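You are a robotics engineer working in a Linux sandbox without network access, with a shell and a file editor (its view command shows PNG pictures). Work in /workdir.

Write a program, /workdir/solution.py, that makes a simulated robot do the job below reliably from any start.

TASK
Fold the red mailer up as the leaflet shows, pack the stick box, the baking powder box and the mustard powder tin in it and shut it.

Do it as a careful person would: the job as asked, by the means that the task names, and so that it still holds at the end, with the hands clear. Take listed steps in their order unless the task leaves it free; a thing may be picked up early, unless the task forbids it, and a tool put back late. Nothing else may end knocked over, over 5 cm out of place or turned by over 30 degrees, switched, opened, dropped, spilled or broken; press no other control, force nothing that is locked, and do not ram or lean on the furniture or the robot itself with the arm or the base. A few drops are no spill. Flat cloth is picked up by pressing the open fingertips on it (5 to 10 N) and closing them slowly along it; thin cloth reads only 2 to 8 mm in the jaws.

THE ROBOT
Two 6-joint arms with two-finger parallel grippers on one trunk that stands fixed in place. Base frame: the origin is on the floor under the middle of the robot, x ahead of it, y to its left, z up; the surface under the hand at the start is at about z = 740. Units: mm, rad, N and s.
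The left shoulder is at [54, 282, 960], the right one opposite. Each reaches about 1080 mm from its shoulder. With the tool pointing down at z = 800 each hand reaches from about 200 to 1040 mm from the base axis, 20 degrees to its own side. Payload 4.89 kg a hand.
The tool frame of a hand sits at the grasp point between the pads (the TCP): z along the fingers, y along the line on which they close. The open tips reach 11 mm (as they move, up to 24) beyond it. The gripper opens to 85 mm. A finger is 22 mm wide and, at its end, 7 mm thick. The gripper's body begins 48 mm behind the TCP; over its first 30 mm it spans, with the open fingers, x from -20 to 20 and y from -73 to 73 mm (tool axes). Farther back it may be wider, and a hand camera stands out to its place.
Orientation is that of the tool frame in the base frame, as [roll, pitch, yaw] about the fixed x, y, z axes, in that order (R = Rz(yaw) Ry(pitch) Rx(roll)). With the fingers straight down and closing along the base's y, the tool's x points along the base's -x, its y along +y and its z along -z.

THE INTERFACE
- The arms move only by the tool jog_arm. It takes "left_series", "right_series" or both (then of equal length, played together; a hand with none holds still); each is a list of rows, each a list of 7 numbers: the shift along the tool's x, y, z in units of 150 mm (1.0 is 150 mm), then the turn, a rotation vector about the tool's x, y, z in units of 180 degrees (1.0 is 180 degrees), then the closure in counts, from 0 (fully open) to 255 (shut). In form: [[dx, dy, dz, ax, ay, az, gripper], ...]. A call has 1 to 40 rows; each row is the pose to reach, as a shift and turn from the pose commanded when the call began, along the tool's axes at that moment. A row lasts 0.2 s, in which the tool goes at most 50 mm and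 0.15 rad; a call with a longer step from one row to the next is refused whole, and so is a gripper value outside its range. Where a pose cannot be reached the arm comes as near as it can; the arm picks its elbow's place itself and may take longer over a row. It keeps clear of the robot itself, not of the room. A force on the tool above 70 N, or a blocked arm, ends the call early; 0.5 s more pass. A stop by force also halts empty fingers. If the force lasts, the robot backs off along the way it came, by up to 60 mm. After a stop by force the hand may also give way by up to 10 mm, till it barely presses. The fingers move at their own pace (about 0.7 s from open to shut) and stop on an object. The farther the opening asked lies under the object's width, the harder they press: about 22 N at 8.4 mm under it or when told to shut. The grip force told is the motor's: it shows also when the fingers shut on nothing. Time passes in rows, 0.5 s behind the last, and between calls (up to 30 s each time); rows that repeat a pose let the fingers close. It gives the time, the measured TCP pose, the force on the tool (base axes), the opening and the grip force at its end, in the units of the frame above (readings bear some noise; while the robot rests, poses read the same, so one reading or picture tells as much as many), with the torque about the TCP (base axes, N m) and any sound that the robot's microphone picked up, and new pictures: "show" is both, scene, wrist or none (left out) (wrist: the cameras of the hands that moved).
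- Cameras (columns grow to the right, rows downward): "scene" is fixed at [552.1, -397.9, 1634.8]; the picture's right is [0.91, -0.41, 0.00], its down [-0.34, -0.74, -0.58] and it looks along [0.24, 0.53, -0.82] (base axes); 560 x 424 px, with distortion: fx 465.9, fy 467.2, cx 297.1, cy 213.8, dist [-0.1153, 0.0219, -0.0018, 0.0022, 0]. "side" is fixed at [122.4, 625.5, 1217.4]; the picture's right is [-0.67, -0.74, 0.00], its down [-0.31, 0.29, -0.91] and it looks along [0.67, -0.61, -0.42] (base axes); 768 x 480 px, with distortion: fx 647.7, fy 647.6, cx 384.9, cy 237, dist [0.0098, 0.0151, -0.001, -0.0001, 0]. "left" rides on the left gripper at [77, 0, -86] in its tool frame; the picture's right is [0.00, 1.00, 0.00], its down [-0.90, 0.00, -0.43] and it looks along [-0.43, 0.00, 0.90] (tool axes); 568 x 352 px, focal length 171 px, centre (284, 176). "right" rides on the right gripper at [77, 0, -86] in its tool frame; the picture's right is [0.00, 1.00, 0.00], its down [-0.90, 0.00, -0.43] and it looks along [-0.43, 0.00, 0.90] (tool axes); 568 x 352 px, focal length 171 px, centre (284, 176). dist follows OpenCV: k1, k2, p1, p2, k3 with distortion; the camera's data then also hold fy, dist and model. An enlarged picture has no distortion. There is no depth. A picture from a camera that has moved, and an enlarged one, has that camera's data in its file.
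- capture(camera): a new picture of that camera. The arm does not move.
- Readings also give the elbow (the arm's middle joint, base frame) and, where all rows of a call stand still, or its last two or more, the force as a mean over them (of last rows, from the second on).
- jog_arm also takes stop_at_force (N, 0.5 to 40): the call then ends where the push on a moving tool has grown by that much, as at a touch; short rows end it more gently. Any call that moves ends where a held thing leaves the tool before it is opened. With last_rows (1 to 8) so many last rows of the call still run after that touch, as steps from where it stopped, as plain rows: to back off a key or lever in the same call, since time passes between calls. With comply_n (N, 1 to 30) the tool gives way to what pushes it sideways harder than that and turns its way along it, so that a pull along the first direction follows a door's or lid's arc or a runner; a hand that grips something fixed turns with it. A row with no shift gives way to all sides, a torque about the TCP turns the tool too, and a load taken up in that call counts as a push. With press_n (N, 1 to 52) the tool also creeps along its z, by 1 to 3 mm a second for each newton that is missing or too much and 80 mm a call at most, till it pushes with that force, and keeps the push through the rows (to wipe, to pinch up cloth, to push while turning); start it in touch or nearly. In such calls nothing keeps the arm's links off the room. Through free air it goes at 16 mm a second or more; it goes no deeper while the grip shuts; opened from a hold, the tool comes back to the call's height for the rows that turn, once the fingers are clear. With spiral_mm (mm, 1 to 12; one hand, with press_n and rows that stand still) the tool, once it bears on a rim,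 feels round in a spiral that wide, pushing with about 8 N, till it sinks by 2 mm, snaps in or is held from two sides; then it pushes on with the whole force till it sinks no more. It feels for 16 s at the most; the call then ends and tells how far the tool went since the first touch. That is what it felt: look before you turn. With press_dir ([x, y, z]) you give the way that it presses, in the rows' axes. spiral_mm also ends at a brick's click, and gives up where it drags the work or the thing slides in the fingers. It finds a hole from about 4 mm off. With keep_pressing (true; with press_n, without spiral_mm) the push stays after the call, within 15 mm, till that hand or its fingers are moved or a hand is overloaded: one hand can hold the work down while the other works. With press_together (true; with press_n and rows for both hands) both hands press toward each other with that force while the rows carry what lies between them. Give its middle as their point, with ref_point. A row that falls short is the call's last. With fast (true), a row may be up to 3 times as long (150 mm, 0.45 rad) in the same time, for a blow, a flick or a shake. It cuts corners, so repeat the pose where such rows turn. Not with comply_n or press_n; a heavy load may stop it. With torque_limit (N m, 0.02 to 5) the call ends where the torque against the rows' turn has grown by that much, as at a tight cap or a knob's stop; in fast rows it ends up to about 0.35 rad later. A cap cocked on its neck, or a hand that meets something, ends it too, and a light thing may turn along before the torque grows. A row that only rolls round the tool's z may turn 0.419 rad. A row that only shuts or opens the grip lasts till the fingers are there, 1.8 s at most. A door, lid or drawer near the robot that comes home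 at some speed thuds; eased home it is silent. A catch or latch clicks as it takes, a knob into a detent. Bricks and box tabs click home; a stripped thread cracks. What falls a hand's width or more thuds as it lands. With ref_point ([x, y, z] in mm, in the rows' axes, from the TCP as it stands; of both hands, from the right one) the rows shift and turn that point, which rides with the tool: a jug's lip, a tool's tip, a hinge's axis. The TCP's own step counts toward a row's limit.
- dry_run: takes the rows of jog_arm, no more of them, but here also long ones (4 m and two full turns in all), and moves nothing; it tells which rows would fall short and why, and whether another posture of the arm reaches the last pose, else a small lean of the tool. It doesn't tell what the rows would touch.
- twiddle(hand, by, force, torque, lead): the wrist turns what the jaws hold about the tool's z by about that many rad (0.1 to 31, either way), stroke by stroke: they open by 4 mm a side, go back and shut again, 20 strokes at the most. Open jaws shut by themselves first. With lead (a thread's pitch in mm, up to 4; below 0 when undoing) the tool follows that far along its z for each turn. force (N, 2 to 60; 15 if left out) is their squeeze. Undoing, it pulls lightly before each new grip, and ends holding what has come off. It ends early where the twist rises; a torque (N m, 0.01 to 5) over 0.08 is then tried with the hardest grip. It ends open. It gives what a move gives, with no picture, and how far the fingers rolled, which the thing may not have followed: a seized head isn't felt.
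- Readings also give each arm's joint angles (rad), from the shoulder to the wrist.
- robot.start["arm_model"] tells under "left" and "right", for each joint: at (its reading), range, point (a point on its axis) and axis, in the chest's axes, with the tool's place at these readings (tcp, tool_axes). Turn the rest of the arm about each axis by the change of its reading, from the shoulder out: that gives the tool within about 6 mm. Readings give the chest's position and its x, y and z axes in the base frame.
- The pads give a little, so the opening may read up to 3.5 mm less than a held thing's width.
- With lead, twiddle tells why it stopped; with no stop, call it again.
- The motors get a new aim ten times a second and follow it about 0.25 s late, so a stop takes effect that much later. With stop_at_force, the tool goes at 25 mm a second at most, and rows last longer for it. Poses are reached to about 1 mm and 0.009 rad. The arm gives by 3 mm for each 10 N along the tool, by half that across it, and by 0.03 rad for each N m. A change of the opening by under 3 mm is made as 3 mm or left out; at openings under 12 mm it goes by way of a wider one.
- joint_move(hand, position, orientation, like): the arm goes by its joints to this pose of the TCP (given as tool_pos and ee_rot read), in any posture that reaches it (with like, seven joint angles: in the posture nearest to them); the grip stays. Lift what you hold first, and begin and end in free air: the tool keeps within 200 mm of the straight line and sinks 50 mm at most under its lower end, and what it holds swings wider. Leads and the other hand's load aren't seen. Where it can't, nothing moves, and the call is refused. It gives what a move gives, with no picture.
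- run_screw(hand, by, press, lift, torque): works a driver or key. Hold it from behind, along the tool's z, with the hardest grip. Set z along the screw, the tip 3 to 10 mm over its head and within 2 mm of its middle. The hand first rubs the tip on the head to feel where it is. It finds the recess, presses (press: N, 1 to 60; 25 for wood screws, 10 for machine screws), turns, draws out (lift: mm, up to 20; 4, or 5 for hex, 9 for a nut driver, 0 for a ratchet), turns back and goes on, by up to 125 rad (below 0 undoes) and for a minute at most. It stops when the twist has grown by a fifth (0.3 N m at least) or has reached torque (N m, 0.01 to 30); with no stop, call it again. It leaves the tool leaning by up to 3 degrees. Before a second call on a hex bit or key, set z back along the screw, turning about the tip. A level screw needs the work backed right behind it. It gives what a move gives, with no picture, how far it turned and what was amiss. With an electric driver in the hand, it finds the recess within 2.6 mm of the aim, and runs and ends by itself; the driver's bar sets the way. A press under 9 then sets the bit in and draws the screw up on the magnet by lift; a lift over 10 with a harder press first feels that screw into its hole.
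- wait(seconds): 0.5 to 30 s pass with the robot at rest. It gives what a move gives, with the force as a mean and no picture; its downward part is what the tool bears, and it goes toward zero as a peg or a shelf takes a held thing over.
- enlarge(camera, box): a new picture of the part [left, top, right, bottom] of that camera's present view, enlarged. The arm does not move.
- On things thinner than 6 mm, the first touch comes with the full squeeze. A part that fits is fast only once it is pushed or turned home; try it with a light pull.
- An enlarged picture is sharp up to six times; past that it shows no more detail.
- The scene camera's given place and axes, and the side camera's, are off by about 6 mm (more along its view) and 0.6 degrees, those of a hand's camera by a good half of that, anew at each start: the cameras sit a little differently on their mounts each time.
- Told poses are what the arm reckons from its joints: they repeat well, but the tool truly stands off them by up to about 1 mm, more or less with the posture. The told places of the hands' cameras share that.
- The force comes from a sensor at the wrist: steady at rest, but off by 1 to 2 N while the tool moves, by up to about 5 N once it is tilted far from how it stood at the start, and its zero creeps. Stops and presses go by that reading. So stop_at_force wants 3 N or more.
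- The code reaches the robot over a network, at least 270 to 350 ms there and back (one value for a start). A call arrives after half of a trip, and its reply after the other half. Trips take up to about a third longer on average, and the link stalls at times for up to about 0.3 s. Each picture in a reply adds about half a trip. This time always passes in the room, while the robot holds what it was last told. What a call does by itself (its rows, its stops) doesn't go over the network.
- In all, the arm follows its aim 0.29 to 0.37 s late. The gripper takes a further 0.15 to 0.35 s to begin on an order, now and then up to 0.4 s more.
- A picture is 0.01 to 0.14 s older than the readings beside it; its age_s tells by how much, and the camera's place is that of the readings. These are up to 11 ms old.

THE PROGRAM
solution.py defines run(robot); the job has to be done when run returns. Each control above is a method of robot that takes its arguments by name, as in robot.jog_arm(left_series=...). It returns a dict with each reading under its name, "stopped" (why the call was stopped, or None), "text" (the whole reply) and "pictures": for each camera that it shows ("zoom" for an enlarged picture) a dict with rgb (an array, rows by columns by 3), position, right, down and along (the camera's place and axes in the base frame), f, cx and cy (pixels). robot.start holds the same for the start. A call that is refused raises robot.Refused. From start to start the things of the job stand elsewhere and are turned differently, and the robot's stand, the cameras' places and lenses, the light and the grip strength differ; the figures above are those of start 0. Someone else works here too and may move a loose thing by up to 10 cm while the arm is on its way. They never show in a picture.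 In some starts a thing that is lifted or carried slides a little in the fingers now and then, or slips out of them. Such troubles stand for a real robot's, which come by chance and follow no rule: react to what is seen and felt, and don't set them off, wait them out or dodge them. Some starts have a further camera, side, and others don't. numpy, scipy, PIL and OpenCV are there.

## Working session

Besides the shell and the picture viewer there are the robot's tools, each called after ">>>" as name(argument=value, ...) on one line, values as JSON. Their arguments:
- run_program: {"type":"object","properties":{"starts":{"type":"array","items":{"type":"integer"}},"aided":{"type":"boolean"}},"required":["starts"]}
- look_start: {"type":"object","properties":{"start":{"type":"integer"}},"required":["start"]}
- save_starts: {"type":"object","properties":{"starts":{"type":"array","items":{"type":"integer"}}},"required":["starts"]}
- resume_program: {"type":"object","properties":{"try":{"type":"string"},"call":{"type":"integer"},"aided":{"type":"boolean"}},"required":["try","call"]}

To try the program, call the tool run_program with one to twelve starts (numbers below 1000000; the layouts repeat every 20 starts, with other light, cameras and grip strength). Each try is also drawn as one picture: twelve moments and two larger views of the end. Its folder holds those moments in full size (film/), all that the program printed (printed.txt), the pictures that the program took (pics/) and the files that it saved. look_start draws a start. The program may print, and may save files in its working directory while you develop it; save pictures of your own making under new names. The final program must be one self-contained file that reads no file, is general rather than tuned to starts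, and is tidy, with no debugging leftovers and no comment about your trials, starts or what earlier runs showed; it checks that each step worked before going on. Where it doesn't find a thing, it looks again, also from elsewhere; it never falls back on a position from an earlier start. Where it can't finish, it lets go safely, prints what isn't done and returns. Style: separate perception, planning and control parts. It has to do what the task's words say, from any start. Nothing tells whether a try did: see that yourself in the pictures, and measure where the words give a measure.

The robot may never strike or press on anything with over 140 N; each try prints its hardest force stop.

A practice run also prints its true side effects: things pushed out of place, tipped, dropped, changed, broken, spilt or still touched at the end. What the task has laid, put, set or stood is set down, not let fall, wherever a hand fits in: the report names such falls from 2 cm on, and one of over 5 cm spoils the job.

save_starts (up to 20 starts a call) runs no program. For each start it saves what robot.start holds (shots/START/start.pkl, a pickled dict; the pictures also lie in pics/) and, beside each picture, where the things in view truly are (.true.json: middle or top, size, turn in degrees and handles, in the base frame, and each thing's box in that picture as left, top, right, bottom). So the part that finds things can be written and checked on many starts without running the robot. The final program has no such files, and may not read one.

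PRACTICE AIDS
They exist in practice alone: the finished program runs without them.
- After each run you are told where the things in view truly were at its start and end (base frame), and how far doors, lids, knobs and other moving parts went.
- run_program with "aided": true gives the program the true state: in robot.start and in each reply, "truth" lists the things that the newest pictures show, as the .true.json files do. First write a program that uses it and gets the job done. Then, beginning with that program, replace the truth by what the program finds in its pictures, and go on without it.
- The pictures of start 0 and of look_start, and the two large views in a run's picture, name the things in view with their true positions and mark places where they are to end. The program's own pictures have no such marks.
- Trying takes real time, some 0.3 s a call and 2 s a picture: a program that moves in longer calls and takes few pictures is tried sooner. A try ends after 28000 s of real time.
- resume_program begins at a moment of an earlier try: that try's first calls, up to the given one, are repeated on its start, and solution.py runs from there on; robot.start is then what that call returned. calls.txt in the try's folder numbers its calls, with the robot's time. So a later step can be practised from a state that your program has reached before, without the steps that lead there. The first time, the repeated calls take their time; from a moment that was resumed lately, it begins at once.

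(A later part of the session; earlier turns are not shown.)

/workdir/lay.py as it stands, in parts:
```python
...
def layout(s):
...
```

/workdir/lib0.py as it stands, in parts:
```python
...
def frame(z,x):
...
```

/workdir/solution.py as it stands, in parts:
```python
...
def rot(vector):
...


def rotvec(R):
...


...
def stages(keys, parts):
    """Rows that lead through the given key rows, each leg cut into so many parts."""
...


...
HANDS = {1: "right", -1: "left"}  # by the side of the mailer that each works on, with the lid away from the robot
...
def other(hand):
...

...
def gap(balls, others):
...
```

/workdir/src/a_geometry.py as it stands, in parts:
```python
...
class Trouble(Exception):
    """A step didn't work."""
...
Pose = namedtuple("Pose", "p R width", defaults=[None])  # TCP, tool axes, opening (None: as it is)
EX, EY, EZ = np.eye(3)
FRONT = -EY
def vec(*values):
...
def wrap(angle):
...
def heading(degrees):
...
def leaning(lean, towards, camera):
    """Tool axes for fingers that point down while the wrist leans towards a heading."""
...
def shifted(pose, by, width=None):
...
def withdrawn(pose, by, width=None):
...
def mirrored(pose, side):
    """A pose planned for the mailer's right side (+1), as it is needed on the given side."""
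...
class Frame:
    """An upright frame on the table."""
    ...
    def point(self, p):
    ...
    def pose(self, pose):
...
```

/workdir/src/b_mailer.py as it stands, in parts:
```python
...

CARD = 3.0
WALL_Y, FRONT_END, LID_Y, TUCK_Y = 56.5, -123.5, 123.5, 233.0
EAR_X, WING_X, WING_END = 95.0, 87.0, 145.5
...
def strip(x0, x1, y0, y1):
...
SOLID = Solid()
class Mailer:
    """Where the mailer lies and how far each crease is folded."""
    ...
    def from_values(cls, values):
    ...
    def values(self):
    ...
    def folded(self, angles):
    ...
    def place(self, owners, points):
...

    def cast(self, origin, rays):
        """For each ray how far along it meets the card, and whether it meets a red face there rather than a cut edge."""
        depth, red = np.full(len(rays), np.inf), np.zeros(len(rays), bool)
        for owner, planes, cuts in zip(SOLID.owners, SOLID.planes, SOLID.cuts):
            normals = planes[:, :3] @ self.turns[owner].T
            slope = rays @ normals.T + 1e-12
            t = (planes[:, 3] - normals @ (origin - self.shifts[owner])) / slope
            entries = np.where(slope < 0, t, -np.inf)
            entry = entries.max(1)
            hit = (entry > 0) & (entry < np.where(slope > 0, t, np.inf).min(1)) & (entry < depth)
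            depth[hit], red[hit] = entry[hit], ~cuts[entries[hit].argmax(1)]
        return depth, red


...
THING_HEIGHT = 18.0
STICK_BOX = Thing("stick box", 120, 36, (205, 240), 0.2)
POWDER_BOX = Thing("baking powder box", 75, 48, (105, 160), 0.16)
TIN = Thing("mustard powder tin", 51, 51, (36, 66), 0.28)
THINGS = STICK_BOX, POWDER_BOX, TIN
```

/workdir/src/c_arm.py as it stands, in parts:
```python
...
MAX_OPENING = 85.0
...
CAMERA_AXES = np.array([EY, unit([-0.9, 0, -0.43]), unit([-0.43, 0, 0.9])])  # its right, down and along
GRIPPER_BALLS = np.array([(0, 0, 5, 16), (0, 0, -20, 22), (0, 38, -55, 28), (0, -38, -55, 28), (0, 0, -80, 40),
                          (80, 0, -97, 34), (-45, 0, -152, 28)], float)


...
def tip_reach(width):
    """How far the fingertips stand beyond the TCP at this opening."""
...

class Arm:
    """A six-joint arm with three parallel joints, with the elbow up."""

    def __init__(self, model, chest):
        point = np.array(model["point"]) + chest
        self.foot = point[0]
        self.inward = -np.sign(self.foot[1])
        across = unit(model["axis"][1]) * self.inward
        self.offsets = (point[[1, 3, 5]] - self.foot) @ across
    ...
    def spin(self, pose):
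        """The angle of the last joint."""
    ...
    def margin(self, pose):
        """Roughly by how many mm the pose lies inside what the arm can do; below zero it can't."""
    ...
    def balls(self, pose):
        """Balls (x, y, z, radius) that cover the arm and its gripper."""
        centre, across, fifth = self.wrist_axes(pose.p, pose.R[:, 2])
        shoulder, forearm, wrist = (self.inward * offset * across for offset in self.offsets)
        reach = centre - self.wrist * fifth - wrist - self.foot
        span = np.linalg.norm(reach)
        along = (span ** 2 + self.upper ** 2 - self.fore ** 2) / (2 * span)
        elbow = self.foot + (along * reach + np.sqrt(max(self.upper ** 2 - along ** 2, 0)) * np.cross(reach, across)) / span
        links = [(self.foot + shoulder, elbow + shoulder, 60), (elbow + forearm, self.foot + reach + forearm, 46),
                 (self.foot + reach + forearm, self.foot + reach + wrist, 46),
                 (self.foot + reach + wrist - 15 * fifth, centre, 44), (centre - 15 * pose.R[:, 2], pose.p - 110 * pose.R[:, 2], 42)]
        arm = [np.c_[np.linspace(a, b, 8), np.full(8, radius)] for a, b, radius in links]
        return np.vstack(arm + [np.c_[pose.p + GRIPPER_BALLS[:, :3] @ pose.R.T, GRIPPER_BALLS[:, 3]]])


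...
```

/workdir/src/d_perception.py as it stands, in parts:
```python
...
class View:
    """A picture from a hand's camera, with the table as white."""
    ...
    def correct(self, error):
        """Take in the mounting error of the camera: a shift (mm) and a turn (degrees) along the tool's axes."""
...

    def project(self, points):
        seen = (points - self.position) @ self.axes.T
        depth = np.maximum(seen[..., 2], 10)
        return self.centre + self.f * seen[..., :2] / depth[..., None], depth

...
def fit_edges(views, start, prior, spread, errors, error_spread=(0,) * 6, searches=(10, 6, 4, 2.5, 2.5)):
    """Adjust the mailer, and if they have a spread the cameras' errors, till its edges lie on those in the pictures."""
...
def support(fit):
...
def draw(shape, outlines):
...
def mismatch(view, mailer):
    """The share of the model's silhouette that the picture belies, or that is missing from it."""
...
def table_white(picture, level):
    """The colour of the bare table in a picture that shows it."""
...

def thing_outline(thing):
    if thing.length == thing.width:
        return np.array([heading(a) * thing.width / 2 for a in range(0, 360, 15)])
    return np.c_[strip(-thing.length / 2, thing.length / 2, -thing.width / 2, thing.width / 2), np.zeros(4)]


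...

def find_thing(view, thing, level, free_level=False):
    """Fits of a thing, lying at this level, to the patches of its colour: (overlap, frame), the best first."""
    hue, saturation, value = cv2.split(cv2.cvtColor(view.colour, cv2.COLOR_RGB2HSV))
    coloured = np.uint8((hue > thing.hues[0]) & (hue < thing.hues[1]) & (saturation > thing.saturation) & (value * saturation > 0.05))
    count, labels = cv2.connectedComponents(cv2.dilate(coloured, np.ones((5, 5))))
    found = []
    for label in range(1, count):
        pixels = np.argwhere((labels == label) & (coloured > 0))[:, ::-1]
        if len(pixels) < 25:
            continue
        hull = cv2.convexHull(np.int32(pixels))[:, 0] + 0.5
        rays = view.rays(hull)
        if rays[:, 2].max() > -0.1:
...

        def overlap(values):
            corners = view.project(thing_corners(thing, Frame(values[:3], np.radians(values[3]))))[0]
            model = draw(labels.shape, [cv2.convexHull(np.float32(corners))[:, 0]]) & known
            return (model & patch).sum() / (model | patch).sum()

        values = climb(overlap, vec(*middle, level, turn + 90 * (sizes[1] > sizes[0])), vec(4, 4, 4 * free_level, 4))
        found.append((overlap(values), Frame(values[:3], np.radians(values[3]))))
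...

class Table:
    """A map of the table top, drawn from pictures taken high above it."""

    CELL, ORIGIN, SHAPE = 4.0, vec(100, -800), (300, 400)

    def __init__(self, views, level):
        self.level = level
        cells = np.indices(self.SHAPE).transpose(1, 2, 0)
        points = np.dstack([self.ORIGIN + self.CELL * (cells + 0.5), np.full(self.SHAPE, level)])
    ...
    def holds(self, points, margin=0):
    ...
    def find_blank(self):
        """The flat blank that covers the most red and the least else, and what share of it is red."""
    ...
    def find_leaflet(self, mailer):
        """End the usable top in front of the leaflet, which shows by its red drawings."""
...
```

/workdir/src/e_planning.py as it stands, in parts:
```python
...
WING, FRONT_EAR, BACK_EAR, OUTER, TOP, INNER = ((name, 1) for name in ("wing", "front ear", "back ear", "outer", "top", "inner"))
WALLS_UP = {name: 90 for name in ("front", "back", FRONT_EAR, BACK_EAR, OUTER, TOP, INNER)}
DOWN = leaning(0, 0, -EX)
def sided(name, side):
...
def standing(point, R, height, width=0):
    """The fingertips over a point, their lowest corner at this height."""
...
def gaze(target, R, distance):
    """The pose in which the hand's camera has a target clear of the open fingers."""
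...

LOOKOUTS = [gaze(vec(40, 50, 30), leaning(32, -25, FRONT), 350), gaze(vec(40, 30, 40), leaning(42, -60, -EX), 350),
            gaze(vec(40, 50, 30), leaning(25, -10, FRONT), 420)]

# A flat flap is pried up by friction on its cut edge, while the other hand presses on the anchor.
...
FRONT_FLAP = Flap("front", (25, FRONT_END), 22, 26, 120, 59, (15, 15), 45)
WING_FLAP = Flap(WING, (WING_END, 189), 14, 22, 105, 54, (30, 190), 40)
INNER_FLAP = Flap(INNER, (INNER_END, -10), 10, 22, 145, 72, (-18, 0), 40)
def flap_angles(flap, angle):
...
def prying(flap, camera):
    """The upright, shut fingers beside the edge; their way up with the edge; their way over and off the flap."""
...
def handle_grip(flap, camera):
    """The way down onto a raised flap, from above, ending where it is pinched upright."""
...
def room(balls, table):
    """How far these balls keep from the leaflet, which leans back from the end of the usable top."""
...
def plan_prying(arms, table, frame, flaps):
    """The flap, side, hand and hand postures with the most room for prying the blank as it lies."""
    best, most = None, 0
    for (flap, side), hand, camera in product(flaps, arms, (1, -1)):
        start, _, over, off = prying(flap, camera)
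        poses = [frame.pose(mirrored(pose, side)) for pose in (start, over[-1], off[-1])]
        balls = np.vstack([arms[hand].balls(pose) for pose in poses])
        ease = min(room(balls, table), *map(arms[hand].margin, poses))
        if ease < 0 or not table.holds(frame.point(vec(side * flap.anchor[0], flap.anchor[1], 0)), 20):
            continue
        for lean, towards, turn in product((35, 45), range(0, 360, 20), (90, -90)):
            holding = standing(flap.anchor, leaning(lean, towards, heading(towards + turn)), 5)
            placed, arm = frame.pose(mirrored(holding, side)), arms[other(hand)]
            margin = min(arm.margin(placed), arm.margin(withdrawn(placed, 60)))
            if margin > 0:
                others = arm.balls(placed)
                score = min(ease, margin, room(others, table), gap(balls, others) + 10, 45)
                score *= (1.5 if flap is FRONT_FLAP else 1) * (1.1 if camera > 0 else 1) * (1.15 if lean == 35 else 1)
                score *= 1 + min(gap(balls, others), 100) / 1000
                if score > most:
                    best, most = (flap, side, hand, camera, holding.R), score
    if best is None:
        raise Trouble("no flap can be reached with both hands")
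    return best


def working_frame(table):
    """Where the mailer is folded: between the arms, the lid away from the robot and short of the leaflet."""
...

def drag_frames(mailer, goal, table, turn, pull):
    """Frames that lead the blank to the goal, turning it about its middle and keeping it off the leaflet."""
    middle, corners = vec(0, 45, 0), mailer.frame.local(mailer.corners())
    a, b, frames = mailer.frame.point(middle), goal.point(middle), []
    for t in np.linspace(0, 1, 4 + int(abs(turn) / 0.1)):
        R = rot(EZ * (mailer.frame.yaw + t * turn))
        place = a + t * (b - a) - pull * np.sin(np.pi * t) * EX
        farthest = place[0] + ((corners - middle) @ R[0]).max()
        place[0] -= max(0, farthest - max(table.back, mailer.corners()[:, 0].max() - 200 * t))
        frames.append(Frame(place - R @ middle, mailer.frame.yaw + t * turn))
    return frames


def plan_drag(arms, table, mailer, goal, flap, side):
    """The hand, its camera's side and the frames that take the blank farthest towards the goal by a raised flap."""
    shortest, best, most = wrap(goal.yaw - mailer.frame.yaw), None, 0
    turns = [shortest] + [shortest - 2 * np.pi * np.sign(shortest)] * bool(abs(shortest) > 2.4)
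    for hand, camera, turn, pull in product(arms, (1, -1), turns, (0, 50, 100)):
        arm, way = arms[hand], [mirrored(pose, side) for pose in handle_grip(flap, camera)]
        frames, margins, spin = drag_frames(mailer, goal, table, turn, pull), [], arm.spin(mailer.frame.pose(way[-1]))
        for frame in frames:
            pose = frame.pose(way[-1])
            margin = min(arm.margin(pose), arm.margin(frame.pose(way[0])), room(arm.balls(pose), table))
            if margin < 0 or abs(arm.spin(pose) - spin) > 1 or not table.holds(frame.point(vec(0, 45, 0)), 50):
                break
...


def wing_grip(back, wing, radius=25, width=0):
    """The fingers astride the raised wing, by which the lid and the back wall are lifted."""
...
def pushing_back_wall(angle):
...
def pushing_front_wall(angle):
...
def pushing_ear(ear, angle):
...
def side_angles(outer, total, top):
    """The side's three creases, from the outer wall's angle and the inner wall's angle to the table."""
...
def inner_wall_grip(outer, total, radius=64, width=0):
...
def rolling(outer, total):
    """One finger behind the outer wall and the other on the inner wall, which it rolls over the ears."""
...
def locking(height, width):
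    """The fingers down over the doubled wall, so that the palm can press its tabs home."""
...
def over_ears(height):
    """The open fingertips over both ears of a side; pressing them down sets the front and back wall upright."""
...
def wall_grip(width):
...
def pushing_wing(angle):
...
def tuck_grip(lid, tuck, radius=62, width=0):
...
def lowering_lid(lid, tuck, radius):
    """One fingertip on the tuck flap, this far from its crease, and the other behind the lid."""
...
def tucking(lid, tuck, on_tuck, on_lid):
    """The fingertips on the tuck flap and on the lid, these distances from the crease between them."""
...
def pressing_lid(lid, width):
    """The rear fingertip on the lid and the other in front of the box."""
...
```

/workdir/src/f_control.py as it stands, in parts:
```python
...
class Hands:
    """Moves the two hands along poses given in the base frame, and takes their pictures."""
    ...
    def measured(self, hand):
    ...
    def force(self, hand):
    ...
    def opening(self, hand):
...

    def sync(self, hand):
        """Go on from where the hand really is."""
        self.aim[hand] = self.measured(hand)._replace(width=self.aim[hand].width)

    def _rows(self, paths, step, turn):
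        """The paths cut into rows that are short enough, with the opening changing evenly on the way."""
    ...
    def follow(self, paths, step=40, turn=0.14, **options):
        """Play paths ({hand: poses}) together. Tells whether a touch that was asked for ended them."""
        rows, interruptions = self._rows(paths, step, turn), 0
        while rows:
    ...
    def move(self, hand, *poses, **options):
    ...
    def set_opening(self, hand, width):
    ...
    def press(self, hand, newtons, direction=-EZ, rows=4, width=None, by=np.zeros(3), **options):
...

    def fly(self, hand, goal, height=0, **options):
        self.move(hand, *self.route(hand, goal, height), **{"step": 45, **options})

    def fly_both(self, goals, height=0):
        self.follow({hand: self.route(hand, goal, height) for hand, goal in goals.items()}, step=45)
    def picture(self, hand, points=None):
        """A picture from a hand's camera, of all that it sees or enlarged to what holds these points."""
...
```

```bash
cd /workdir; python3 - <<'E'
import re
def sub(f,a,b):
    s=open(f).read(); assert s.count(a)==1,(f,a,s.count(a)); open(f,'w').write(s.replace(a,b))
sub('src/b_mailer.py','''    def cast(self, origin, rays):''','''    def distance(self, points):
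        """How far these points are from the card, at least."""
        local = np.einsum("pji,pnj->pni", self.turns[SOLID.owners], points - self.shifts[SOLID.owners, None])
        return (local @ SOLID.planes[..., :3].transpose(0, 2, 1) - SOLID.planes[:, None, :, 3]).max(2).min(0)

    def cast(self, origin, rays):''')
sub('src/b_mailer.py','''CARD = 3.0
''','''TABLE_LEVEL, CARD = 740.0, 3.0
''')
sub('src/b_mailer.py','''THINGS = STICK_BOX, POWDER_BOX, TIN
''','''THINGS = STICK_BOX, POWDER_BOX, TIN


def thing_outline(thing):
    if thing is TIN:
        return np.array([heading(a) * thing.width / 2 for a in range(0, 360, 15)])
    return np.c_[strip(-thing.length / 2, thing.length / 2, -thing.width / 2, thing.width / 2), np.zeros(4)]


def thing_corners(thing, frame):
    outline = thing_outline(thing)
    return frame.point(np.r_[outline, outline + THING_HEIGHT * EZ])


def thing_distance(thing, frame, points):
    outside = np.abs(frame.local(points) - THING_HEIGHT / 2 * EZ) - vec(thing.length, thing.width, THING_HEIGHT) / 2
    return np.linalg.norm(np.maximum(outside, 0), axis=-1)
''')
s=open('src/d_perception.py').read()
a=s.index('def thing_outline'); b=s.index('def find_thing'); s=s[:a]+s[b:]
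open('src/d_perception.py','w').write(s)
sub('src/d_perception.py','''        def overlap(values):
            corners = view.project(thing_corners(thing, Frame(values[:3], np.radians(values[3]))))[0]
            model = draw(labels.shape, [cv2.convexHull(np.float32(corners))[:, 0]]) & known
            return (model & patch).sum() / (model | patch).sum()
''','''        def overlap(values):
            corners = view.project(thing_corners(thing, Frame(values[:3], np.radians(values[3]))))[0]
            outline = cv2.convexHull(np.float32(corners))[:, 0]
            model = draw(labels.shape, [outline]) & known
            return (model & patch).sum() / max((model | patch).sum(), 0.7 * cv2.contourArea(outline))
''')
sub('src/c_arm.py','''GRIPPER_BALLS = np.array([(0, 0, 5, 16), (0, 0, -20, 22), (0, 38, -55, 28), (0, -38, -55, 28), (0, 0, -80, 40),
                          (80, 0, -97, 34), (-45, 0, -152, 28)], float)
''','''BODY_BALLS = [(0, 38, -55, 28), (0, -38, -55, 28), (0, 0, -80, 40), (80, 0, -97, 34), (-45, 0, -152, 28)]
''')
sub('src/c_arm.py','''class Arm:''','''def gripper_balls(pose):
    """Balls (x, y, z, radius) that cover the fingers, the gripper's body and its camera."""
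    width = pose.width or 0
    fingers = [(0, side * (width / 2 + y), tip_reach(width) - z, radius) for side in (1, -1) for y, z, radius in ((2, 9, 12), (9, 36, 17))]
    balls = np.array(fingers + BODY_BALLS, float)
    return np.c_[pose.p + balls[:, :3] @ pose.R.T, balls[:, 3]]


class Arm:''')
sub('src/c_arm.py','''        """Balls (x, y, z, radius) that cover the arm and its gripper."""''','''        """Balls that cover the arm and its gripper."""''')
sub('src/c_arm.py','''[np.c_[pose.p + GRIPPER_BALLS[:, :3] @ pose.R.T, GRIPPER_BALLS[:, 3]]]''','''[gripper_balls(pose)]''')
E
cat > t5.py <<'E'
import glob,pickle,time,sys
exec(''.join(open(f).read() for f in sorted(glob.glob('/workdir/src/[a-e]_*.py'))))
np.set_printoptions(precision=0,suppress=True,linewidth=200)
S=pickle.load(open('shots/3/start.pkl','rb')); arms={h:Arm(m,S['chest position']) for h,m in S['arm_model'].items()}
P={'pry':[p for f in (FRONT_FLAP,WING_FLAP,INNER_FLAP) for p in prying(f,1)[2]],'wing':[wing_grip(b,55,r) for b in (0,70) for r in (25,85)],
'back':[pushing_back_wall(a) for a in range(20,160,10)],'front':[pushing_front_wall(a) for a in range(38,150,10)],
'ear':[withdrawn(pushing_ear(e,a),d) for e in (FRONT_EAR,BACK_EAR) for a in (-25,70,168) for d in(0,130)],'inner':[inner_wall_grip(o,75+o/4) for o in(0,50,88)],
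'roll':[rolling(*a) for a in((45,138),(90,180),(90,260))],'pw':[pushing_wing(a) for a in(-15,90,182)],'tuck':[tuck_grip(0,0,115),tuck_grip(-72,88),tuck_grip(-36,44,122)],
'lid':[lowering_lid(-35,44,50),lowering_lid(14,114,44),pressing_lid(90,85)],'look':LOOKOUTS,'hold':[mirrored(standing((30,190),leaning(35,180,FRONT),5),-1)]}
for x in (480,560,640,700):
    F=Frame((x,0,740),-np.pi/2); print(x,' '.join(f"{k}:{min(arms['right'].margin(F.pose(p)) for p in v):.0f}/{max(((b:=arms['right'].balls(F.pose(p)))[:,0]+b[:,3]-.5*(b[:,2]-740)).max()-x for p in v):.0f}" for k,v in P.items()))
E
python3 t5.py; python3 t2.py
```

```text
480 pry:168/189 wing:34/187 back:27/226 front:118/-27 ear:17/103 inner:134/-20 roll:26/3 pw:68/66 tuck:206/88 lid:152/70 look:-11/-95 hold:118/195
560 pry:147/189 wing:110/187 back:27/226 front:143/-27 ear:56/103 inner:208/-20 roll:29/3 pw:68/66 tuck:150/88 lid:89/70 look:42/-95 hold:117/195
640 pry:74/189 wing:112/187 back:27/226 front:166/-27 ear:56/103 inner:207/-20 roll:31/3 pw:67/66 tuck:91/88 lid:24/70 look:105/-95 hold:93/195
700 pry:19/189 wing:74/187 back:3/226 front:182/-27 ear:56/103 inner:174/-20 roll:32/3 pw:67/66 tuck:44/88 lid:-27/70 look:141/-95 hold:36/195
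0 0.68 [ 4. -8.  1.] | 0.92[17 22] 0.87[4 2] 0.77[ 96 169] | 0.83[21  1] 0.77[  1 -11] | 0.82[ 12 -13] 0.75[18  3] 546.0 -550.0 710.0 696.0 480.0
1 0.76 [-1.  1.  1.] | 0.89[  2 -14] 0.86[ 1 -1] | 0.84[5 7] 0.79[  4 -10] | 0.96[ 1 -8] 0.78[5 9] 402.0 -538.0 698.0 836.0 420.0
2 0.71 [-6.  2. -2.] | 0.96[-2  2] |  | 0.79[0 3] 406.0 -630.0 606.0 752.0 412.0
3 0.82 [-3.  7. -1.] | 0.90[-3  5] 0.87[-1  2] | 0.94[-6  6] 0.84[-6  5] | 0.95[-2  3] 446.0 -618.0 602.0 676.0 464.0
4 0.82 [2. 2. 1.] |  | 0.86[1 2] 0.86[0 3] | 0.85[-1  3] 0.71[3 5] 498.0 -670.0 566.0 628.0 444.0
5 0.84 [2. 2. 1.] | 0.93[-4  4] 0.90[-2  2] | 0.85[2 7] 0.79[11  4] | 0.85[4 2] 0.77[3 7] 354.0 -674.0 558.0 816.0 420.0
6 0.80 [-1.  3.  1.] | 0.90[-9  5] 0.65[  7 -14] | 0.87[0 0] 0.86[-5 11] | 0.84[ 1 -2] 546.0 -630.0 602.0 672.0 516.0
7 0.92 [ 3. -6.  1.] | 0.96[1 5] | 0.92[  2 -16] 0.91[ 0 -7] | 0.94[-1 -5] 0.78[ -1 -10] 546.0 -638.0 614.0 700.0 488.0
8 0.85 [-1. -6. -1.] | 0.91[ 0 -2] | 0.83[ 0 -9] 0.80[-6 -2] | 0.88[-4 -3] 0.85[  3 -33] 446.0 -726.0 510.0 700.0 460.0
9 0.77 [-4.  1. -2.] | 0.88[-3 -2] 0.56[ 470 -977] | 0.93[ 3 -6] 0.86[-11   6] | 0.81[ 8 -4] 0.74[-10   9] 398.0 -734.0 498.0 616.0 452.0
10 0.84 [-1.  1. -1.] | 0.91[-7  3] 0.85[-1  1] 0.67[ 140 -392] | 0.84[-2  1] 0.83[-1 -1] | 0.81[-1  0] 0.77[-3  0] 494.0 -726.0 510.0 684.0 472.0
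11 0.85 [-3. -2. -2.] | 0.91[2 3] 0.47[ 32 -20] | 0.88[ 1 -2] 0.86[1 9] | 0.89[0 7] 0.80[ 3 -6] 398.0 -614.0 610.0 690.0 492.0
12 0.86 [-2.  2.  0.] | 0.93[0 3] 0.31[ 34 -34] | 0.89[-3  6] 0.86[-1  4] |  450.0 -618.0 614.0 684.0 472.0
13 0.77 [ 5.  1. -1.] | 0.89[10  4] 0.89[12  2] | 0.87[  8 -12] 0.86[ 7 -1] | 0.92[ 7 -5] 0.62[ 10 -17] 498.0 -534.0 710.0 676.0 496.0
14 0.79 [ 1. -3. -2.] | 0.86[-1 -4] 0.85[ 0 -2] 0.47[  334 -1024] | 0.79[-6 15] 0.78[0 0] | 0.85[2 1] 546.0 -674.0 554.0 616.0 468.0
15 0.89 [ 2.  1. -2.] | 0.56[49  0] | 0.81[ 4 -1] | 0.38[-4  3] 398.0 -578.0 654.0 700.0 460.0
16 0.83 [ 2. -2. -2.] | 0.91[ 6 -6] | 0.89[ 6 -4] 0.83[ 7 -1] | 0.91[4 0] 0.74[4 2] 358.0 -574.0 646.0 874.0 444.0
17 0.80 [ 2.  5. -1.] | 0.90[3 1] 0.82[ 295 -832] 0.80[4 1] | 0.81[-2  9] 0.80[1 3] | 0.90[ 2 -2] 0.60[0 3] 450.0 -678.0 554.0 696.0 444.0
18 0.80 [ 1.  1. -2.] | 0.90[3 0] 0.83[  3 -10] 0.70[  87 -429] | 0.81[ 6 -4] 0.78[ 1 -2] | 0.94[2 0] 0.72[ 6 -5] 450.0 -674.0 554.0 632.0 464.0
19 0.76 [ 4.  0. -1.] | 0.94[1 1] 0.73[ -4 -18] | 0.87[ 3 -7] 0.74[-3  3] | 0.77[-5 -1] 0.76[ 5 -8] 546.0 -678.0 566.0 712.0 456.0
```

```bash
cd /workdir; python3 - <<'E'
def sub(f,a,b):
    s=open(f).read(); assert s.count(a)==1,(f,a,s.count(a)); open(f,'w').write(s.replace(a,b))
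sub('src/d_perception.py','''    def project(self, points):''','''    def hide(self, balls):
        """Leave out what these balls cover."""
        pixels, depth = self.project(balls[:, :3])
        cover = np.uint8(self.hidden)
        for pixel, radius in zip(pixels[depth > 60], (self.f * balls[:, 3] / depth)[depth > 60]):
            cv2.circle(cover, tuple(int(v) for v in pixel), int(radius), 1, -1)
        self.hidden = cover > 0

    def project(self, points):''')
sub('src/d_perception.py','''(value * saturation > 0.05))''','''(value * saturation > 0.05)
                        & ~view.hidden)''')
sub('src/d_perception.py','''class Table:''','''def candidates(views, thing, table):
    """Places on the table where these views show a thing, those with the most and the best fits first."""
    fits = [fit for view in views for fit in find_thing(view, thing, table.level) if table.holds(fit[1].origin)]
    places = []
    while fits:
        groups = [[fit for fit in fits if np.linalg.norm(fit[1].origin - frame.origin) < 35] for _, frame in fits]
        group = max(groups, key=lambda group: sum(overlap ** 3 for overlap, _ in group))
        places.append(max(group, key=lambda fit: fit[0])[1])
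        fits = [fit for fit in fits if fit not in group]
    return places


class Table:''')
s=open('src/e_planning.py').read()
s+='''

# Each thing is gripped with the camera towards `turn` from its length and the wrist leaning away from the camera.
# It is set down with the tool axes R where the open fingers fit in, and then pushed to its place.
Packing = namedtuple("Packing", "thing turn lean spot R push")
Push = namedtuple("Push", "R width way start gap goal")  # the fingertips keep `gap` behind the thing's middle
PACKINGS = (Packing(STICK_BOX, 180, 12, (5, -1), leaning(12, 0, -EX), Push(leaning(8, 90, FRONT), 50, EY, -35, 29, 34)),
            Packing(POWDER_BOX, 270, 0, (5, -19), leaning(0, 0, FRONT), Push(leaning(0, 0, FRONT), 0, EX, -47, 46, 42)),
            Packing(TIN, 0, 0, (-35, -19), leaning(8, 0, FRONT), None))
OVERHEAD = gaze(vec(0, -40, 0), leaning(0, 0, FRONT), 300)._replace(p=vec(0, 37, 220))


def thing_grip(thing, frame, turn, lean, height):
    """The fingers shut on two sides of a thing, their lowest corner this high over its foot."""
    span = thing.length if turn % 180 == 90 else thing.width
    return frame.pose(standing((0, 0), leaning(lean, turn + 180, heading(turn)), height, span))


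def opened(grip, by=26):
    width = min(grip.width + by, MAX_OPENING)
    return withdrawn(grip, tip_reach(width) - tip_reach(grip.width), width)


def grip_ease(arm, table, mailer, others, grip):
    """The least room that a grip and the way down to it leave, in reach and to all that stands around."""
    balls, above = gripper_balls(opened(grip)), shifted(grip, 50 * EZ)
    around = [(thing_distance(thing, frame, balls[:, :3]) - balls[:, 3]).min() for thing, frame in others.items()]
    around.append((mailer.distance(balls[:, :3]) - balls[:, 3]).min())
    return min(arm.margin(grip), arm.margin(above), room(arm.balls(grip), table), 10 + 4 * min(around), 60)


def plan_packing_grip(arm, table, mailer, others, packing, frame):
    """The easiest grip from which a thing can be packed, or None."""
    turns = range(0, 360, 30) if packing.thing is TIN else (packing.turn, packing.turn + 180)
    grips = [thing_grip(packing.thing, frame, turn, packing.lean, 8) for turn in turns]
    grip = max(grips, key=lambda grip: grip_ease(arm, table, mailer, others, grip) - 3 * abs(arm.spin(grip)))
    return grip if grip_ease(arm, table, mailer, others, grip) > 0 else None


def working_span(mailer, goal, table):
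    """From where to where across the table the blank sweeps on its way to the goal, and the hands work there."""
    ys = [Mailer(frame).corners()[:, 1] for turn in drag_turns(mailer, goal) for frame in drag_frames(mailer, goal, table, turn, 0)]
    return min(np.min(ys) - 30, -300), max(np.max(ys) + 30, 300)


def intrusion(thing, frame, span):
    ys = thing_corners(thing, frame)[:, 1]
    return max(0, min(ys.max() - span[0], span[1] - ys.min()))


def plan_parking(arm, table, mailer, others, thing, frame, span):
    """The grip on a thing, a near spot outside the span that leaves room for the fingers, and the grip there."""
    grid = product(np.arange(table.front + 70, min(table.back - 60, 800), 20), np.arange(table.right + 55, table.left - 55, 10))
    spots = [Frame((x, y, table.level), 0) for x, y in grid if y * arm.inward < 0]
    spots = [spot for spot in spots if all(thing_distance(name, at, spot.origin) > thing.length / 2 + 45 for name, at in others.items())]
    spots.sort(key=lambda spot: np.linalg.norm(spot.origin - frame.origin) + 20 * intrusion(thing, spot, span))
    turns = range(0, 360, 30 if thing is TIN else 90 if thing.length < MAX_OPENING else 180)
    for spot, lean in product(spots[:20], (0, 15, 30, 40)):
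        def best(frame, turns):
            grips = {turn: thing_grip(thing, frame, turn, lean, 4) for turn in turns}
            return max((grip_ease(arm, table, mailer, others, grip) - 3 * abs(arm.spin(grip)) - grip.width / 5, turn, grip)
                       for turn, grip in grips.items())
        ease, turn, take = best(frame, turns)
        if ease > -10 and grip_ease(arm, table, mailer, others, take) > 5:
            put = best(spot, turns if thing is TIN else (turn, turn + 180))[2]
            if grip_ease(arm, table, mailer, others, put) > 0:
                return take, spot, put
    raise Trouble(f"the {thing.name} can't be moved aside")


def pushing_thing(push, place, along, height=9):
    """The pushing fingertips in line with a thing at this place in the box, this far along the way of the push."""
    return standing(place + (along - place @ push.way) * push.way, push.R, height, push.width)


def fits_in(thing, frame):
    """Whether a thing at this place in the mailer's frame leaves room for the wings and the tuck flap."""
    return bool(np.all((thing_corners(thing, frame) > (-85, -52, -5)) & (thing_corners(thing, frame) < (85, 60, 32))))
'''
s=s.replace('''def drag_frames(''','''def drag_turns(mailer, goal):
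    shortest = wrap(goal.yaw - mailer.frame.yaw)
    return [shortest] + [shortest - 2 * np.pi * np.sign(shortest)] * bool(abs(shortest) > 2.4)


def drag_frames(''')
s=s.replace('''    shortest, best, most = wrap(goal.yaw - mailer.frame.yaw), None, 0
    turns = [shortest] + [shortest - 2 * np.pi * np.sign(shortest)] * bool(abs(shortest) > 2.4)
    for hand, camera, turn, pull in product(arms, (1, -1), turns, (0, 50, 100)):''','''    best, most = None, 0
    for hand, camera, turn, pull in product(arms, (1, -1), drag_turns(mailer, goal), (0, 50, 100)):''')
s=s.replace("OVERHEAD = gaze(vec(0, -40, 0), leaning(0, 0, FRONT), 300)._replace(p=vec(0, 37, 220))","OVERHEAD = Pose(vec(0, 37, 220), leaning(0, 0, FRONT), MAX_OPENING)")
open('src/e_planning.py','w').write(s)
E
cat > t6.py <<'E'
import glob,pickle,time,sys
exec(''.join(open(f).read() for f in sorted(glob.glob('/workdir/src/[a-e]_*.py'))))
from lay import layout
np.set_printoptions(precision=0,suppress=True,linewidth=200)
for s in range(20):
    S=pickle.load(open(f'shots/{s}/start.pkl','rb')); T=layout(s); V=[]; t=time.time()
    arms={h:Arm(m,S['chest position']) for h,m in S['arm_model'].items()}
    for h in('left','right'):
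        P=S['pictures'][h]; V.append(View(h,P,Pose(np.array(S[h+'_tool_pos']),Rotation.from_euler('xyz',S[h+'_ee_rot']).as_matrix()),table_white(P,740),np.zeros(6)))
    tab=Table(V,740); sc,m=tab.find_blank(); tab.find_leaflet(m)
    fr=lambda n:Frame([*T[n]['centre'][:2],740],np.radians(T[n]['yaw']))
    m=Mailer(fr('red mailer')); th={k:fr(k.name) for k in THINGS}; goal=working_frame(tab); span=working_span(m,goal,tab); o=f"{s} x{goal.origin[0]:.0f} {np.array(span)}"
    try:
        for k in sorted(THINGS,key=lambda k:-abs(th[k].origin[1])):
            arm=arms['left' if th[k].origin[1]>0 else 'right']; oth={a:b for a,b in th.items() if a is not k}
            if intrusion(k,th[k],span)>0:
                take,spot,put=plan_parking(arm,tab,m,oth,k,th[k],span); o+=f" {k.name[0]}{spot.origin[:2]-th[k].origin[:2]}l{np.degrees(np.arccos(-take.R[2,2])):.0f}i{intrusion(k,spot,span):.0f}"; th[k]=spot
        for p in PACKINGS:
            k=p.thing; arm=arms['left' if th[k].origin[1]>0 else 'right']; oth={a:b for a,b in th.items() if a is not k}
            if plan_packing_grip(arm,tab,Mailer(goal,WALLS_UP),oth,p,th[k]) is None: o+=' NOGRIP'+k.name[0]
        flap,side,hand,cam,R=plan_prying(arms,tab,m.frame,[(FRONT_FLAP,1),(FRONT_FLAP,-1),(WING_FLAP,1),(WING_FLAP,-1)]); o+=f" | {flap.name} {side} {hand} {cam}"
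        for i in range(4):
            hand,cam,frames=plan_drag(arms,tab,m,goal,flap,side); m=Mailer(frames[-1]); e=np.linalg.norm(m.frame.origin-goal.origin)+abs(np.degrees(wrap(m.frame.yaw-goal.yaw)))
            o+=f" | {hand} {cam} n{len(frames)} e{e:.0f}"
            if e<15: break
    except Trouble as e: o+=' TROUBLE '+str(e)
    print(o,f'{time.time()-t:.1f}s')
E
python3 t6.py
```

```text
0 x636 [-300.  318.] b[-175.  -80.]l15i0 m[-135. -282.]l15i0 | front -1 right 1 | left 1 n5 e0 1.6s
1 x522 [-300.  399.] s[ 3. 83.]l0i0 m[  -7. -155.]l0i0 b[ -10. -157.]l0i0 | front 1 right 1 | left 1 n4 e0 1.9s
2 x518 [-300.  317.] s[ 0. -5.]l0i0 m[-10. -29.]lnani0 | front 1 right 1 | left -1 n31 e0 1.7s
3 x590 [-314.  300.] m[  6. -68.]l0i0 s[ 9. 87.]lnani0 | front -1 right 1 | left 1 n5 e0 1.8s
4 x590 [-334.  300.] b[ 13. -52.]lnani0 | front -1 right 1 | left 1 n9 e0 1.6s
5 x474 [-424.  300.] m[ -7. -39.]l0i0 s[-1. -1.]lnani0 | front 1 left 1 | left 1 n32 e0 2.2s
6 x636 [-300  300] s[-71.   8.]l0i0 | front -1 right 1 | left 1 n4 e0 1.3s
7 x636 [-319.  300.] m[ -6. -77.]l0i0 | front -1 right 1 | left 1 n8 e0 1.5s
8 x590 [-358.  300.] s[  7. 105.]l0i0 | front 1 right 1 | left -1 n10 e0 1.8s
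9 x550 [-408.  300.] m[ 31. -77.]l0i0 s[-1. 74.]lnani0 | front -1 right 1 | left 1 n6 e0 1.8s
10 x590 [-375.  300.] m[-201.  -47.]l0i0 s[ -1. 115.]l0i0 | front -1 right 1 | left 1 n8 e0 1.8s
11 x590 [-301.  300.] s[-6. -2.]l0i0 m[-96. -22.]l0i0 | front 1 right 1 | right -1 n23 e0 2.1s
12 x590 [-300.  342.] b[ 25. -84.]l0i0 | front 1 right 1 | left 1 n9 e0 1.5s
13 x590 [-300.  405.] m[  1. -79.]l0i0 b[ -10. -199.]l0i0 | front 1 left 1 | left 1 n6 e0 1.9s
14 x636 [-338.  300.] | ('wing', 1) 1 left 1 | right 1 n32 e0 1.8s
15 x558 [-300  300] s[-8. 17.]l0i0 b[  8. -29.]l0i0 | front 1 left 1 | left 1 n14 e0 2.0s
16 x502 [-300.  352.] s[-4. 15.]l0i0 b[ -3. -30.]l0i0 m[  -6. -126.]lnani0 | front 1 right 1 | left -1 n15 e0 2.6s
17 x590 [-300  300] b[ -6. -33.]l0i0 s[ 5. 89.]lnani0 | front -1 left 1 | left 1 n10 e0 1.8s
18 x590 [-399.  300.] m[  9. -68.]l0i0 b[ -19. -154.]l0i0 s[-8. 56.]l0i0 | front 1 right 1 | left 1 n8 e0 2.1s
19 x636 [-318.  300.] m[-85. -21.]l0i0 s[ -5. 110.]l0i0 | front 1 left 1 | left 1 n6 e0 1.7s/workdir/t6.py:17: RuntimeWarning: invalid value encountered in arccos
  take,spot,put=plan_parking(arm,tab,m,oth,k,th[k],span); o+=f" {k.name[0]}{spot.origin[:2]-th[k].origin[:2]}l{np.degrees(np.arccos(-take.R[2,2])):.0f}i{intrusion(k,spot,span):.0f}"; th[k]=spot
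```

```bash
cd /workdir; cat >> src/f_control.py <<'E'


class Bench:
    """What is known of the table, the mailer and the things, and the hands' ways of looking at and handling them."""

    def __init__(self, robot):
        self.hands = Hands(robot)
        self.arms = self.hands.arms
        self.white = {hand: table_white(robot.start["pictures"][hand], TABLE_LEVEL) for hand in self.arms}
        self.errors = {hand: np.zeros(6) for hand in self.arms}
        self.table = self.mailer = None
        self.things = {}
        self.holds = {}  # by hand: what it holds, and the lift, opening and way back by which it lets go

    def angle(self, name, side=1):
        return self.mailer.angles[sided(name, side)]

    def expect(self, angles, side=1):
        self.mailer = self.mailer.folded({sided(name, side): angle for name, angle in angles.items()})

    def placed(self, pose, side=1):
        return self.mailer.frame.pose(mirrored(pose, side))

    def others(self, thing):
        return {name: frame for name, frame in self.things.items() if name is not thing}

    # ---- moving

    def clearances(self, hand, pose):
        """The room to the card, to things on the table, to the leaflet, to the other arm and to the arm's limits."""
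        balls = self.arms[hand].balls(pose)
        others = self.arms[other(hand)].balls(self.hands.aim[other(hand)])
        return vec((self.mailer.distance(balls[:, :3]) - balls[:, 3]).min(),
                   (balls[:, 2] - balls[:, 3]).min() - TABLE_LEVEL - THING_HEIGHT,
                   room(balls, self.table), gap(balls, others), self.arms[hand].margin(pose))

    def travel(self, hand, goal):
        """Go to a pose by the lowest route that is clear."""
        ends = self.hands.aim[hand], goal._replace(width=self.hands.aim[hand].width if goal.width is None else goal.width)
        at_ends = [self.clearances(hand, end) for end in ends]

        def spare(pose):
            wanted = [free + 0.25 * np.linalg.norm(pose.p - end.p) for end, free in zip(ends, at_ends)]
            return (self.clearances(hand, pose) - np.minimum(np.minimum(*wanted), 20)).min() + 4

        best, most = None, -np.inf
        for height in (0, 70, 120, 170, 230, 290, 350):
            route = self.hands.route(hand, ends[1], TABLE_LEVEL + height)
            least = min(spare(row[hand]) for row in self.hands.rows({hand: route}, 20, 0.2))
            if least > most:
                best, most = route, least
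            if least >= 0:
                break
        self.hands.move(hand, *best, step=45)
        self.hands.sync(hand, 0.5)

    def rest(self, hand):
        self.release(hand)
        self.travel(hand, Pose(vec(450, -480 * self.arms[hand].inward, TABLE_LEVEL + 340), DOWN))

    def work(self, side, poses, **options):
        """Move a side's hand along poses that are planned on the mailer."""
        return self.hands.move(HANDS[side], *[self.placed(pose, side) for pose in poses], **options)

    def reach(self, side, pose):
        self.travel(HANDS[side], self.placed(pose, side))

    def draw_back(self, hand, by, width=None):
        if width is not None:
            self.hands.set_opening(hand, width)
        self.hands.move(hand, withdrawn(self.hands.aim[hand], by))

    # ---- looking

    def view(self, hand, points=None):
        view = View(hand, *self.hands.picture(hand, points), self.white[hand], self.errors[hand])
        view.hide(self.arms[other(hand)].balls(self.hands.aim[other(hand)]))
        return view

    def survey(self, offset=0):
        """Pictures of the whole table from high above."""
        views = []
        for x in (520 + offset, 740 + offset):
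            self.hands.fly_both({hand: Pose(vec(x, -(260 + offset) * arm.inward, TABLE_LEVEL + 440), DOWN, MAX_OPENING)
                                 for hand, arm in self.arms.items()}, TABLE_LEVEL + 340)
            views += [self.view(hand) for hand in self.arms]
        return views

    def calibrate(self):
        """Find the cameras' mounting errors and the blank's place from pictures of it taken from all round."""
        views = []
        for hand, arm in self.arms.items():
            self.rest(other(hand))
            for pose in calibration_poses(arm, self.table, self.mailer.frame):
                self.travel(hand, pose)
                views.append(self.view(hand, self.mailer.corners()))
        fit = fit_edges(views, self.mailer, self.mailer, np.r_[20, 20, 0, 5, np.zeros(len(HINGES))], self.errors,
                        (4, 4, 4, 0.5, 0.5, 0.5), (24, 14, 8, 4, 2.5, 2.5))
        if support(fit) < 0.75:
            raise Trouble("the pictures of the blank don't agree")
        self.mailer, self.errors = fit.mailer, fit.errors

    def look(self, hand, loose=(), wander=8):
        """Measure anew where the mailer lies and how its loose creases stand, from further places if need be."""
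        poses = lookouts(self.mailer.frame, -self.arms[hand].inward)
        for pose in [pose for pose in poses if self.clearances(hand, pose).min() > 5]:
            self.travel(hand, pose)
            view = self.view(hand, around(self.mailer.corners(), 2 * wander))
            if self.locate(view, loose, wander):
                return
            wander = max(50, 2 * wander)
        raise Trouble("the mailer isn't to be made out")

    def locate(self, view, loose=(), wander=8):
        fit = locate_mailer(view, self.mailer, loose, self.errors, wander)
        good = support(fit) > 0.6 and mismatch(view, fit.mailer) < 0.05
        if good:
            self.mailer = fit.mailer
        return good

    def glance(self, hand, thing, radius, level=TABLE_LEVEL):
        """Look for a thing near its last place from where the hand is. Tells whether it was seen."""
        last = self.things[thing].origin
        fits = find_thing(self.view(hand, around(last[None], radius + thing.length / 2)), thing, level)
        fits = [frame for overlap, frame in fits if overlap > 0.78 and np.linalg.norm(frame.origin - last) < radius]
        if fits:
            self.things[thing] = fits[0]
        return bool(fits)

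    def hand_for(self, thing):
        return "left" if self.things[thing].origin[1] > 0 else "right"

    def sight(self, thing):
        """Look at a thing from near by, from further sides if need be. Tells whether it was seen."""
        hand = self.hand_for(thing)
        poses = [pose for pose in thing_lookouts(self.arms[hand], self.things[thing].origin) if self.clearances(hand, pose).min() > 10]
        for pose in poses[:4]:
            self.travel(hand, pose)
            if self.glance(hand, thing, 130):
                return True
        return False

    def search(self, thing, views=None):
        """Find a thing anywhere on the table."""
        for offset in (0, -70, 70):
            for frame in candidates(views or self.survey(offset), thing, self.table)[:3]:
                self.things[thing] = frame
                if self.sight(thing):
                    return
            self.things.pop(thing, None)
            views = None
        raise Trouble(f"the {thing.name} isn't to be found")

    # ---- holding the mailer

    def holds_by(self, hand, name):
        return hand in self.holds and self.holds[hand][0] == name

    def hold_down(self, hand, name, pose, newtons, back=60):
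        """Press the card on the table with the shut fingertips. Tells whether the hold is a new one."""
        if self.holds_by(hand, name):
            return False
        self.release(hand)
        self.travel(hand, withdrawn(pose, back))
        self.hands.move(hand, pose)
        free = self.hands.force(hand)
        self.holds[hand] = name, 30, None, back
        self.hands.press(hand, newtons, rows=8)
        strain = (self.hands.force(hand) - free) * (0.25, 0.25, 0)
        self.hands.press(hand, newtons, rows=5, by=strain, keep_pressing=True)
        return True

    def hold_wall(self, side, grip):
        """Pinch a finished side wall. Tells whether the hold is a new one."""
        hand = HANDS[side]
        if self.holds_by(hand, "wall"):
            return False
        self.release(hand)
        self.reach(side, withdrawn(grip._replace(width=30), 60))
        self.holds[hand] = "wall", 0, 24, 80
        self.work(side, [grip._replace(width=30)], step=20)
        self.pinch(hand, "side wall", 6, 16)
        return True

    def pinch(self, hand, name, least, most):
        self.hands.set_opening(hand, 0)
        if not least <= self.hands.opening(hand) <= most:
            raise Trouble(f"the fingers missed the {name}")

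    def release(self, hand):
        if hand in self.holds:
            _, lift, width, back = self.holds.pop(hand)
            if lift:
                self.hands.move(hand, shifted(self.hands.aim[hand], lift * EZ), step=15)
                self.hands.sync(hand)
            self.draw_back(hand, back, width)

    # ---- handling things

    def carries(self, hand, span):
        return abs(self.hands.opening(hand) - span) < 5

    def pick(self, thing, plan):
        """Take a thing by the grip that plan(hand) gives for where it is last seen, just before the fingers go down."""
        if thing not in self.things or not self.sight(thing):
            self.search(thing)
        for _ in range(4):
            hand, seen = self.hand_for(thing), self.things[thing]
            self.travel(hand, shifted(opened(plan(hand)), 50 * EZ))
            if not self.glance(hand, thing, 130) and not self.sight(thing):
                self.search(thing)
            if np.linalg.norm(self.things[thing].origin - seen.origin) < 4:
                break
        grip = plan(hand)
        self.travel(hand, shifted(opened(grip), 35 * EZ))
        blocked = self.hands.move(hand, opened(grip), step=10, stop_at_force=6)
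        if not blocked:
            self.hands.move(hand, grip._replace(width=0), grip._replace(width=0))
        if blocked or not self.carries(hand, grip.width):
            self.hands.set_opening(hand, opened(grip).width)
            self.hands.move(hand, shifted(self.hands.aim[hand], 60 * EZ))
            raise Trouble(f"the fingers missed the {thing.name}")
        self.holds[hand] = thing, 0, grip.width + 5, 0
        return hand, grip

    def carry(self, hand, span, *poses):
        self.hands.move(hand, *[pose._replace(width=0) for pose in poses], step=30)
        if not self.carries(hand, span):
            thing = self.holds.pop(hand)[0]
            raise Trouble(f"the {thing.name} slipped out of the fingers")

    def lower(self, hand, pose):
        """Lower what the hand holds till it bears. Tells how far above the pose that is."""
        self.hands.move(hand, shifted(pose, -3 * EZ, 0), step=6, stop_at_force=4)
        return self.hands.aim[hand].p[2] - pose.p[2]
E
cat > src/g_job.py <<'E'


# ======================================================================================
# The job
# ======================================================================================
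# Each step goes by the measured state, skips what is done and raises Trouble where it didn't work, so it can be run again.

def require(condition, complaint):
    if not condition:
        raise Trouble(complaint)


def find_everything(bench):
    views = bench.survey()
    for offset in (-70, 70, None):
        bench.table = Table(views, TABLE_LEVEL)
        cover, bench.mailer = bench.table.find_blank()
        if cover > 0.5:
            break
        require(offset, "the mailer isn't to be found")
        views = bench.survey(offset)
    bench.table.find_leaflet(bench.mailer)
    bench.calibrate()
    for view in views:
        view.correct(bench.errors[view.hand])
    for thing in THINGS:
        bench.search(thing, views)


def park(bench, thing, span):
    """Carry a thing, low over the table, to a spot outside a span."""
    def plan(hand):
        return plan_parking(bench.arms[hand], bench.table, bench.mailer, bench.others(thing), thing, bench.things[thing], span)

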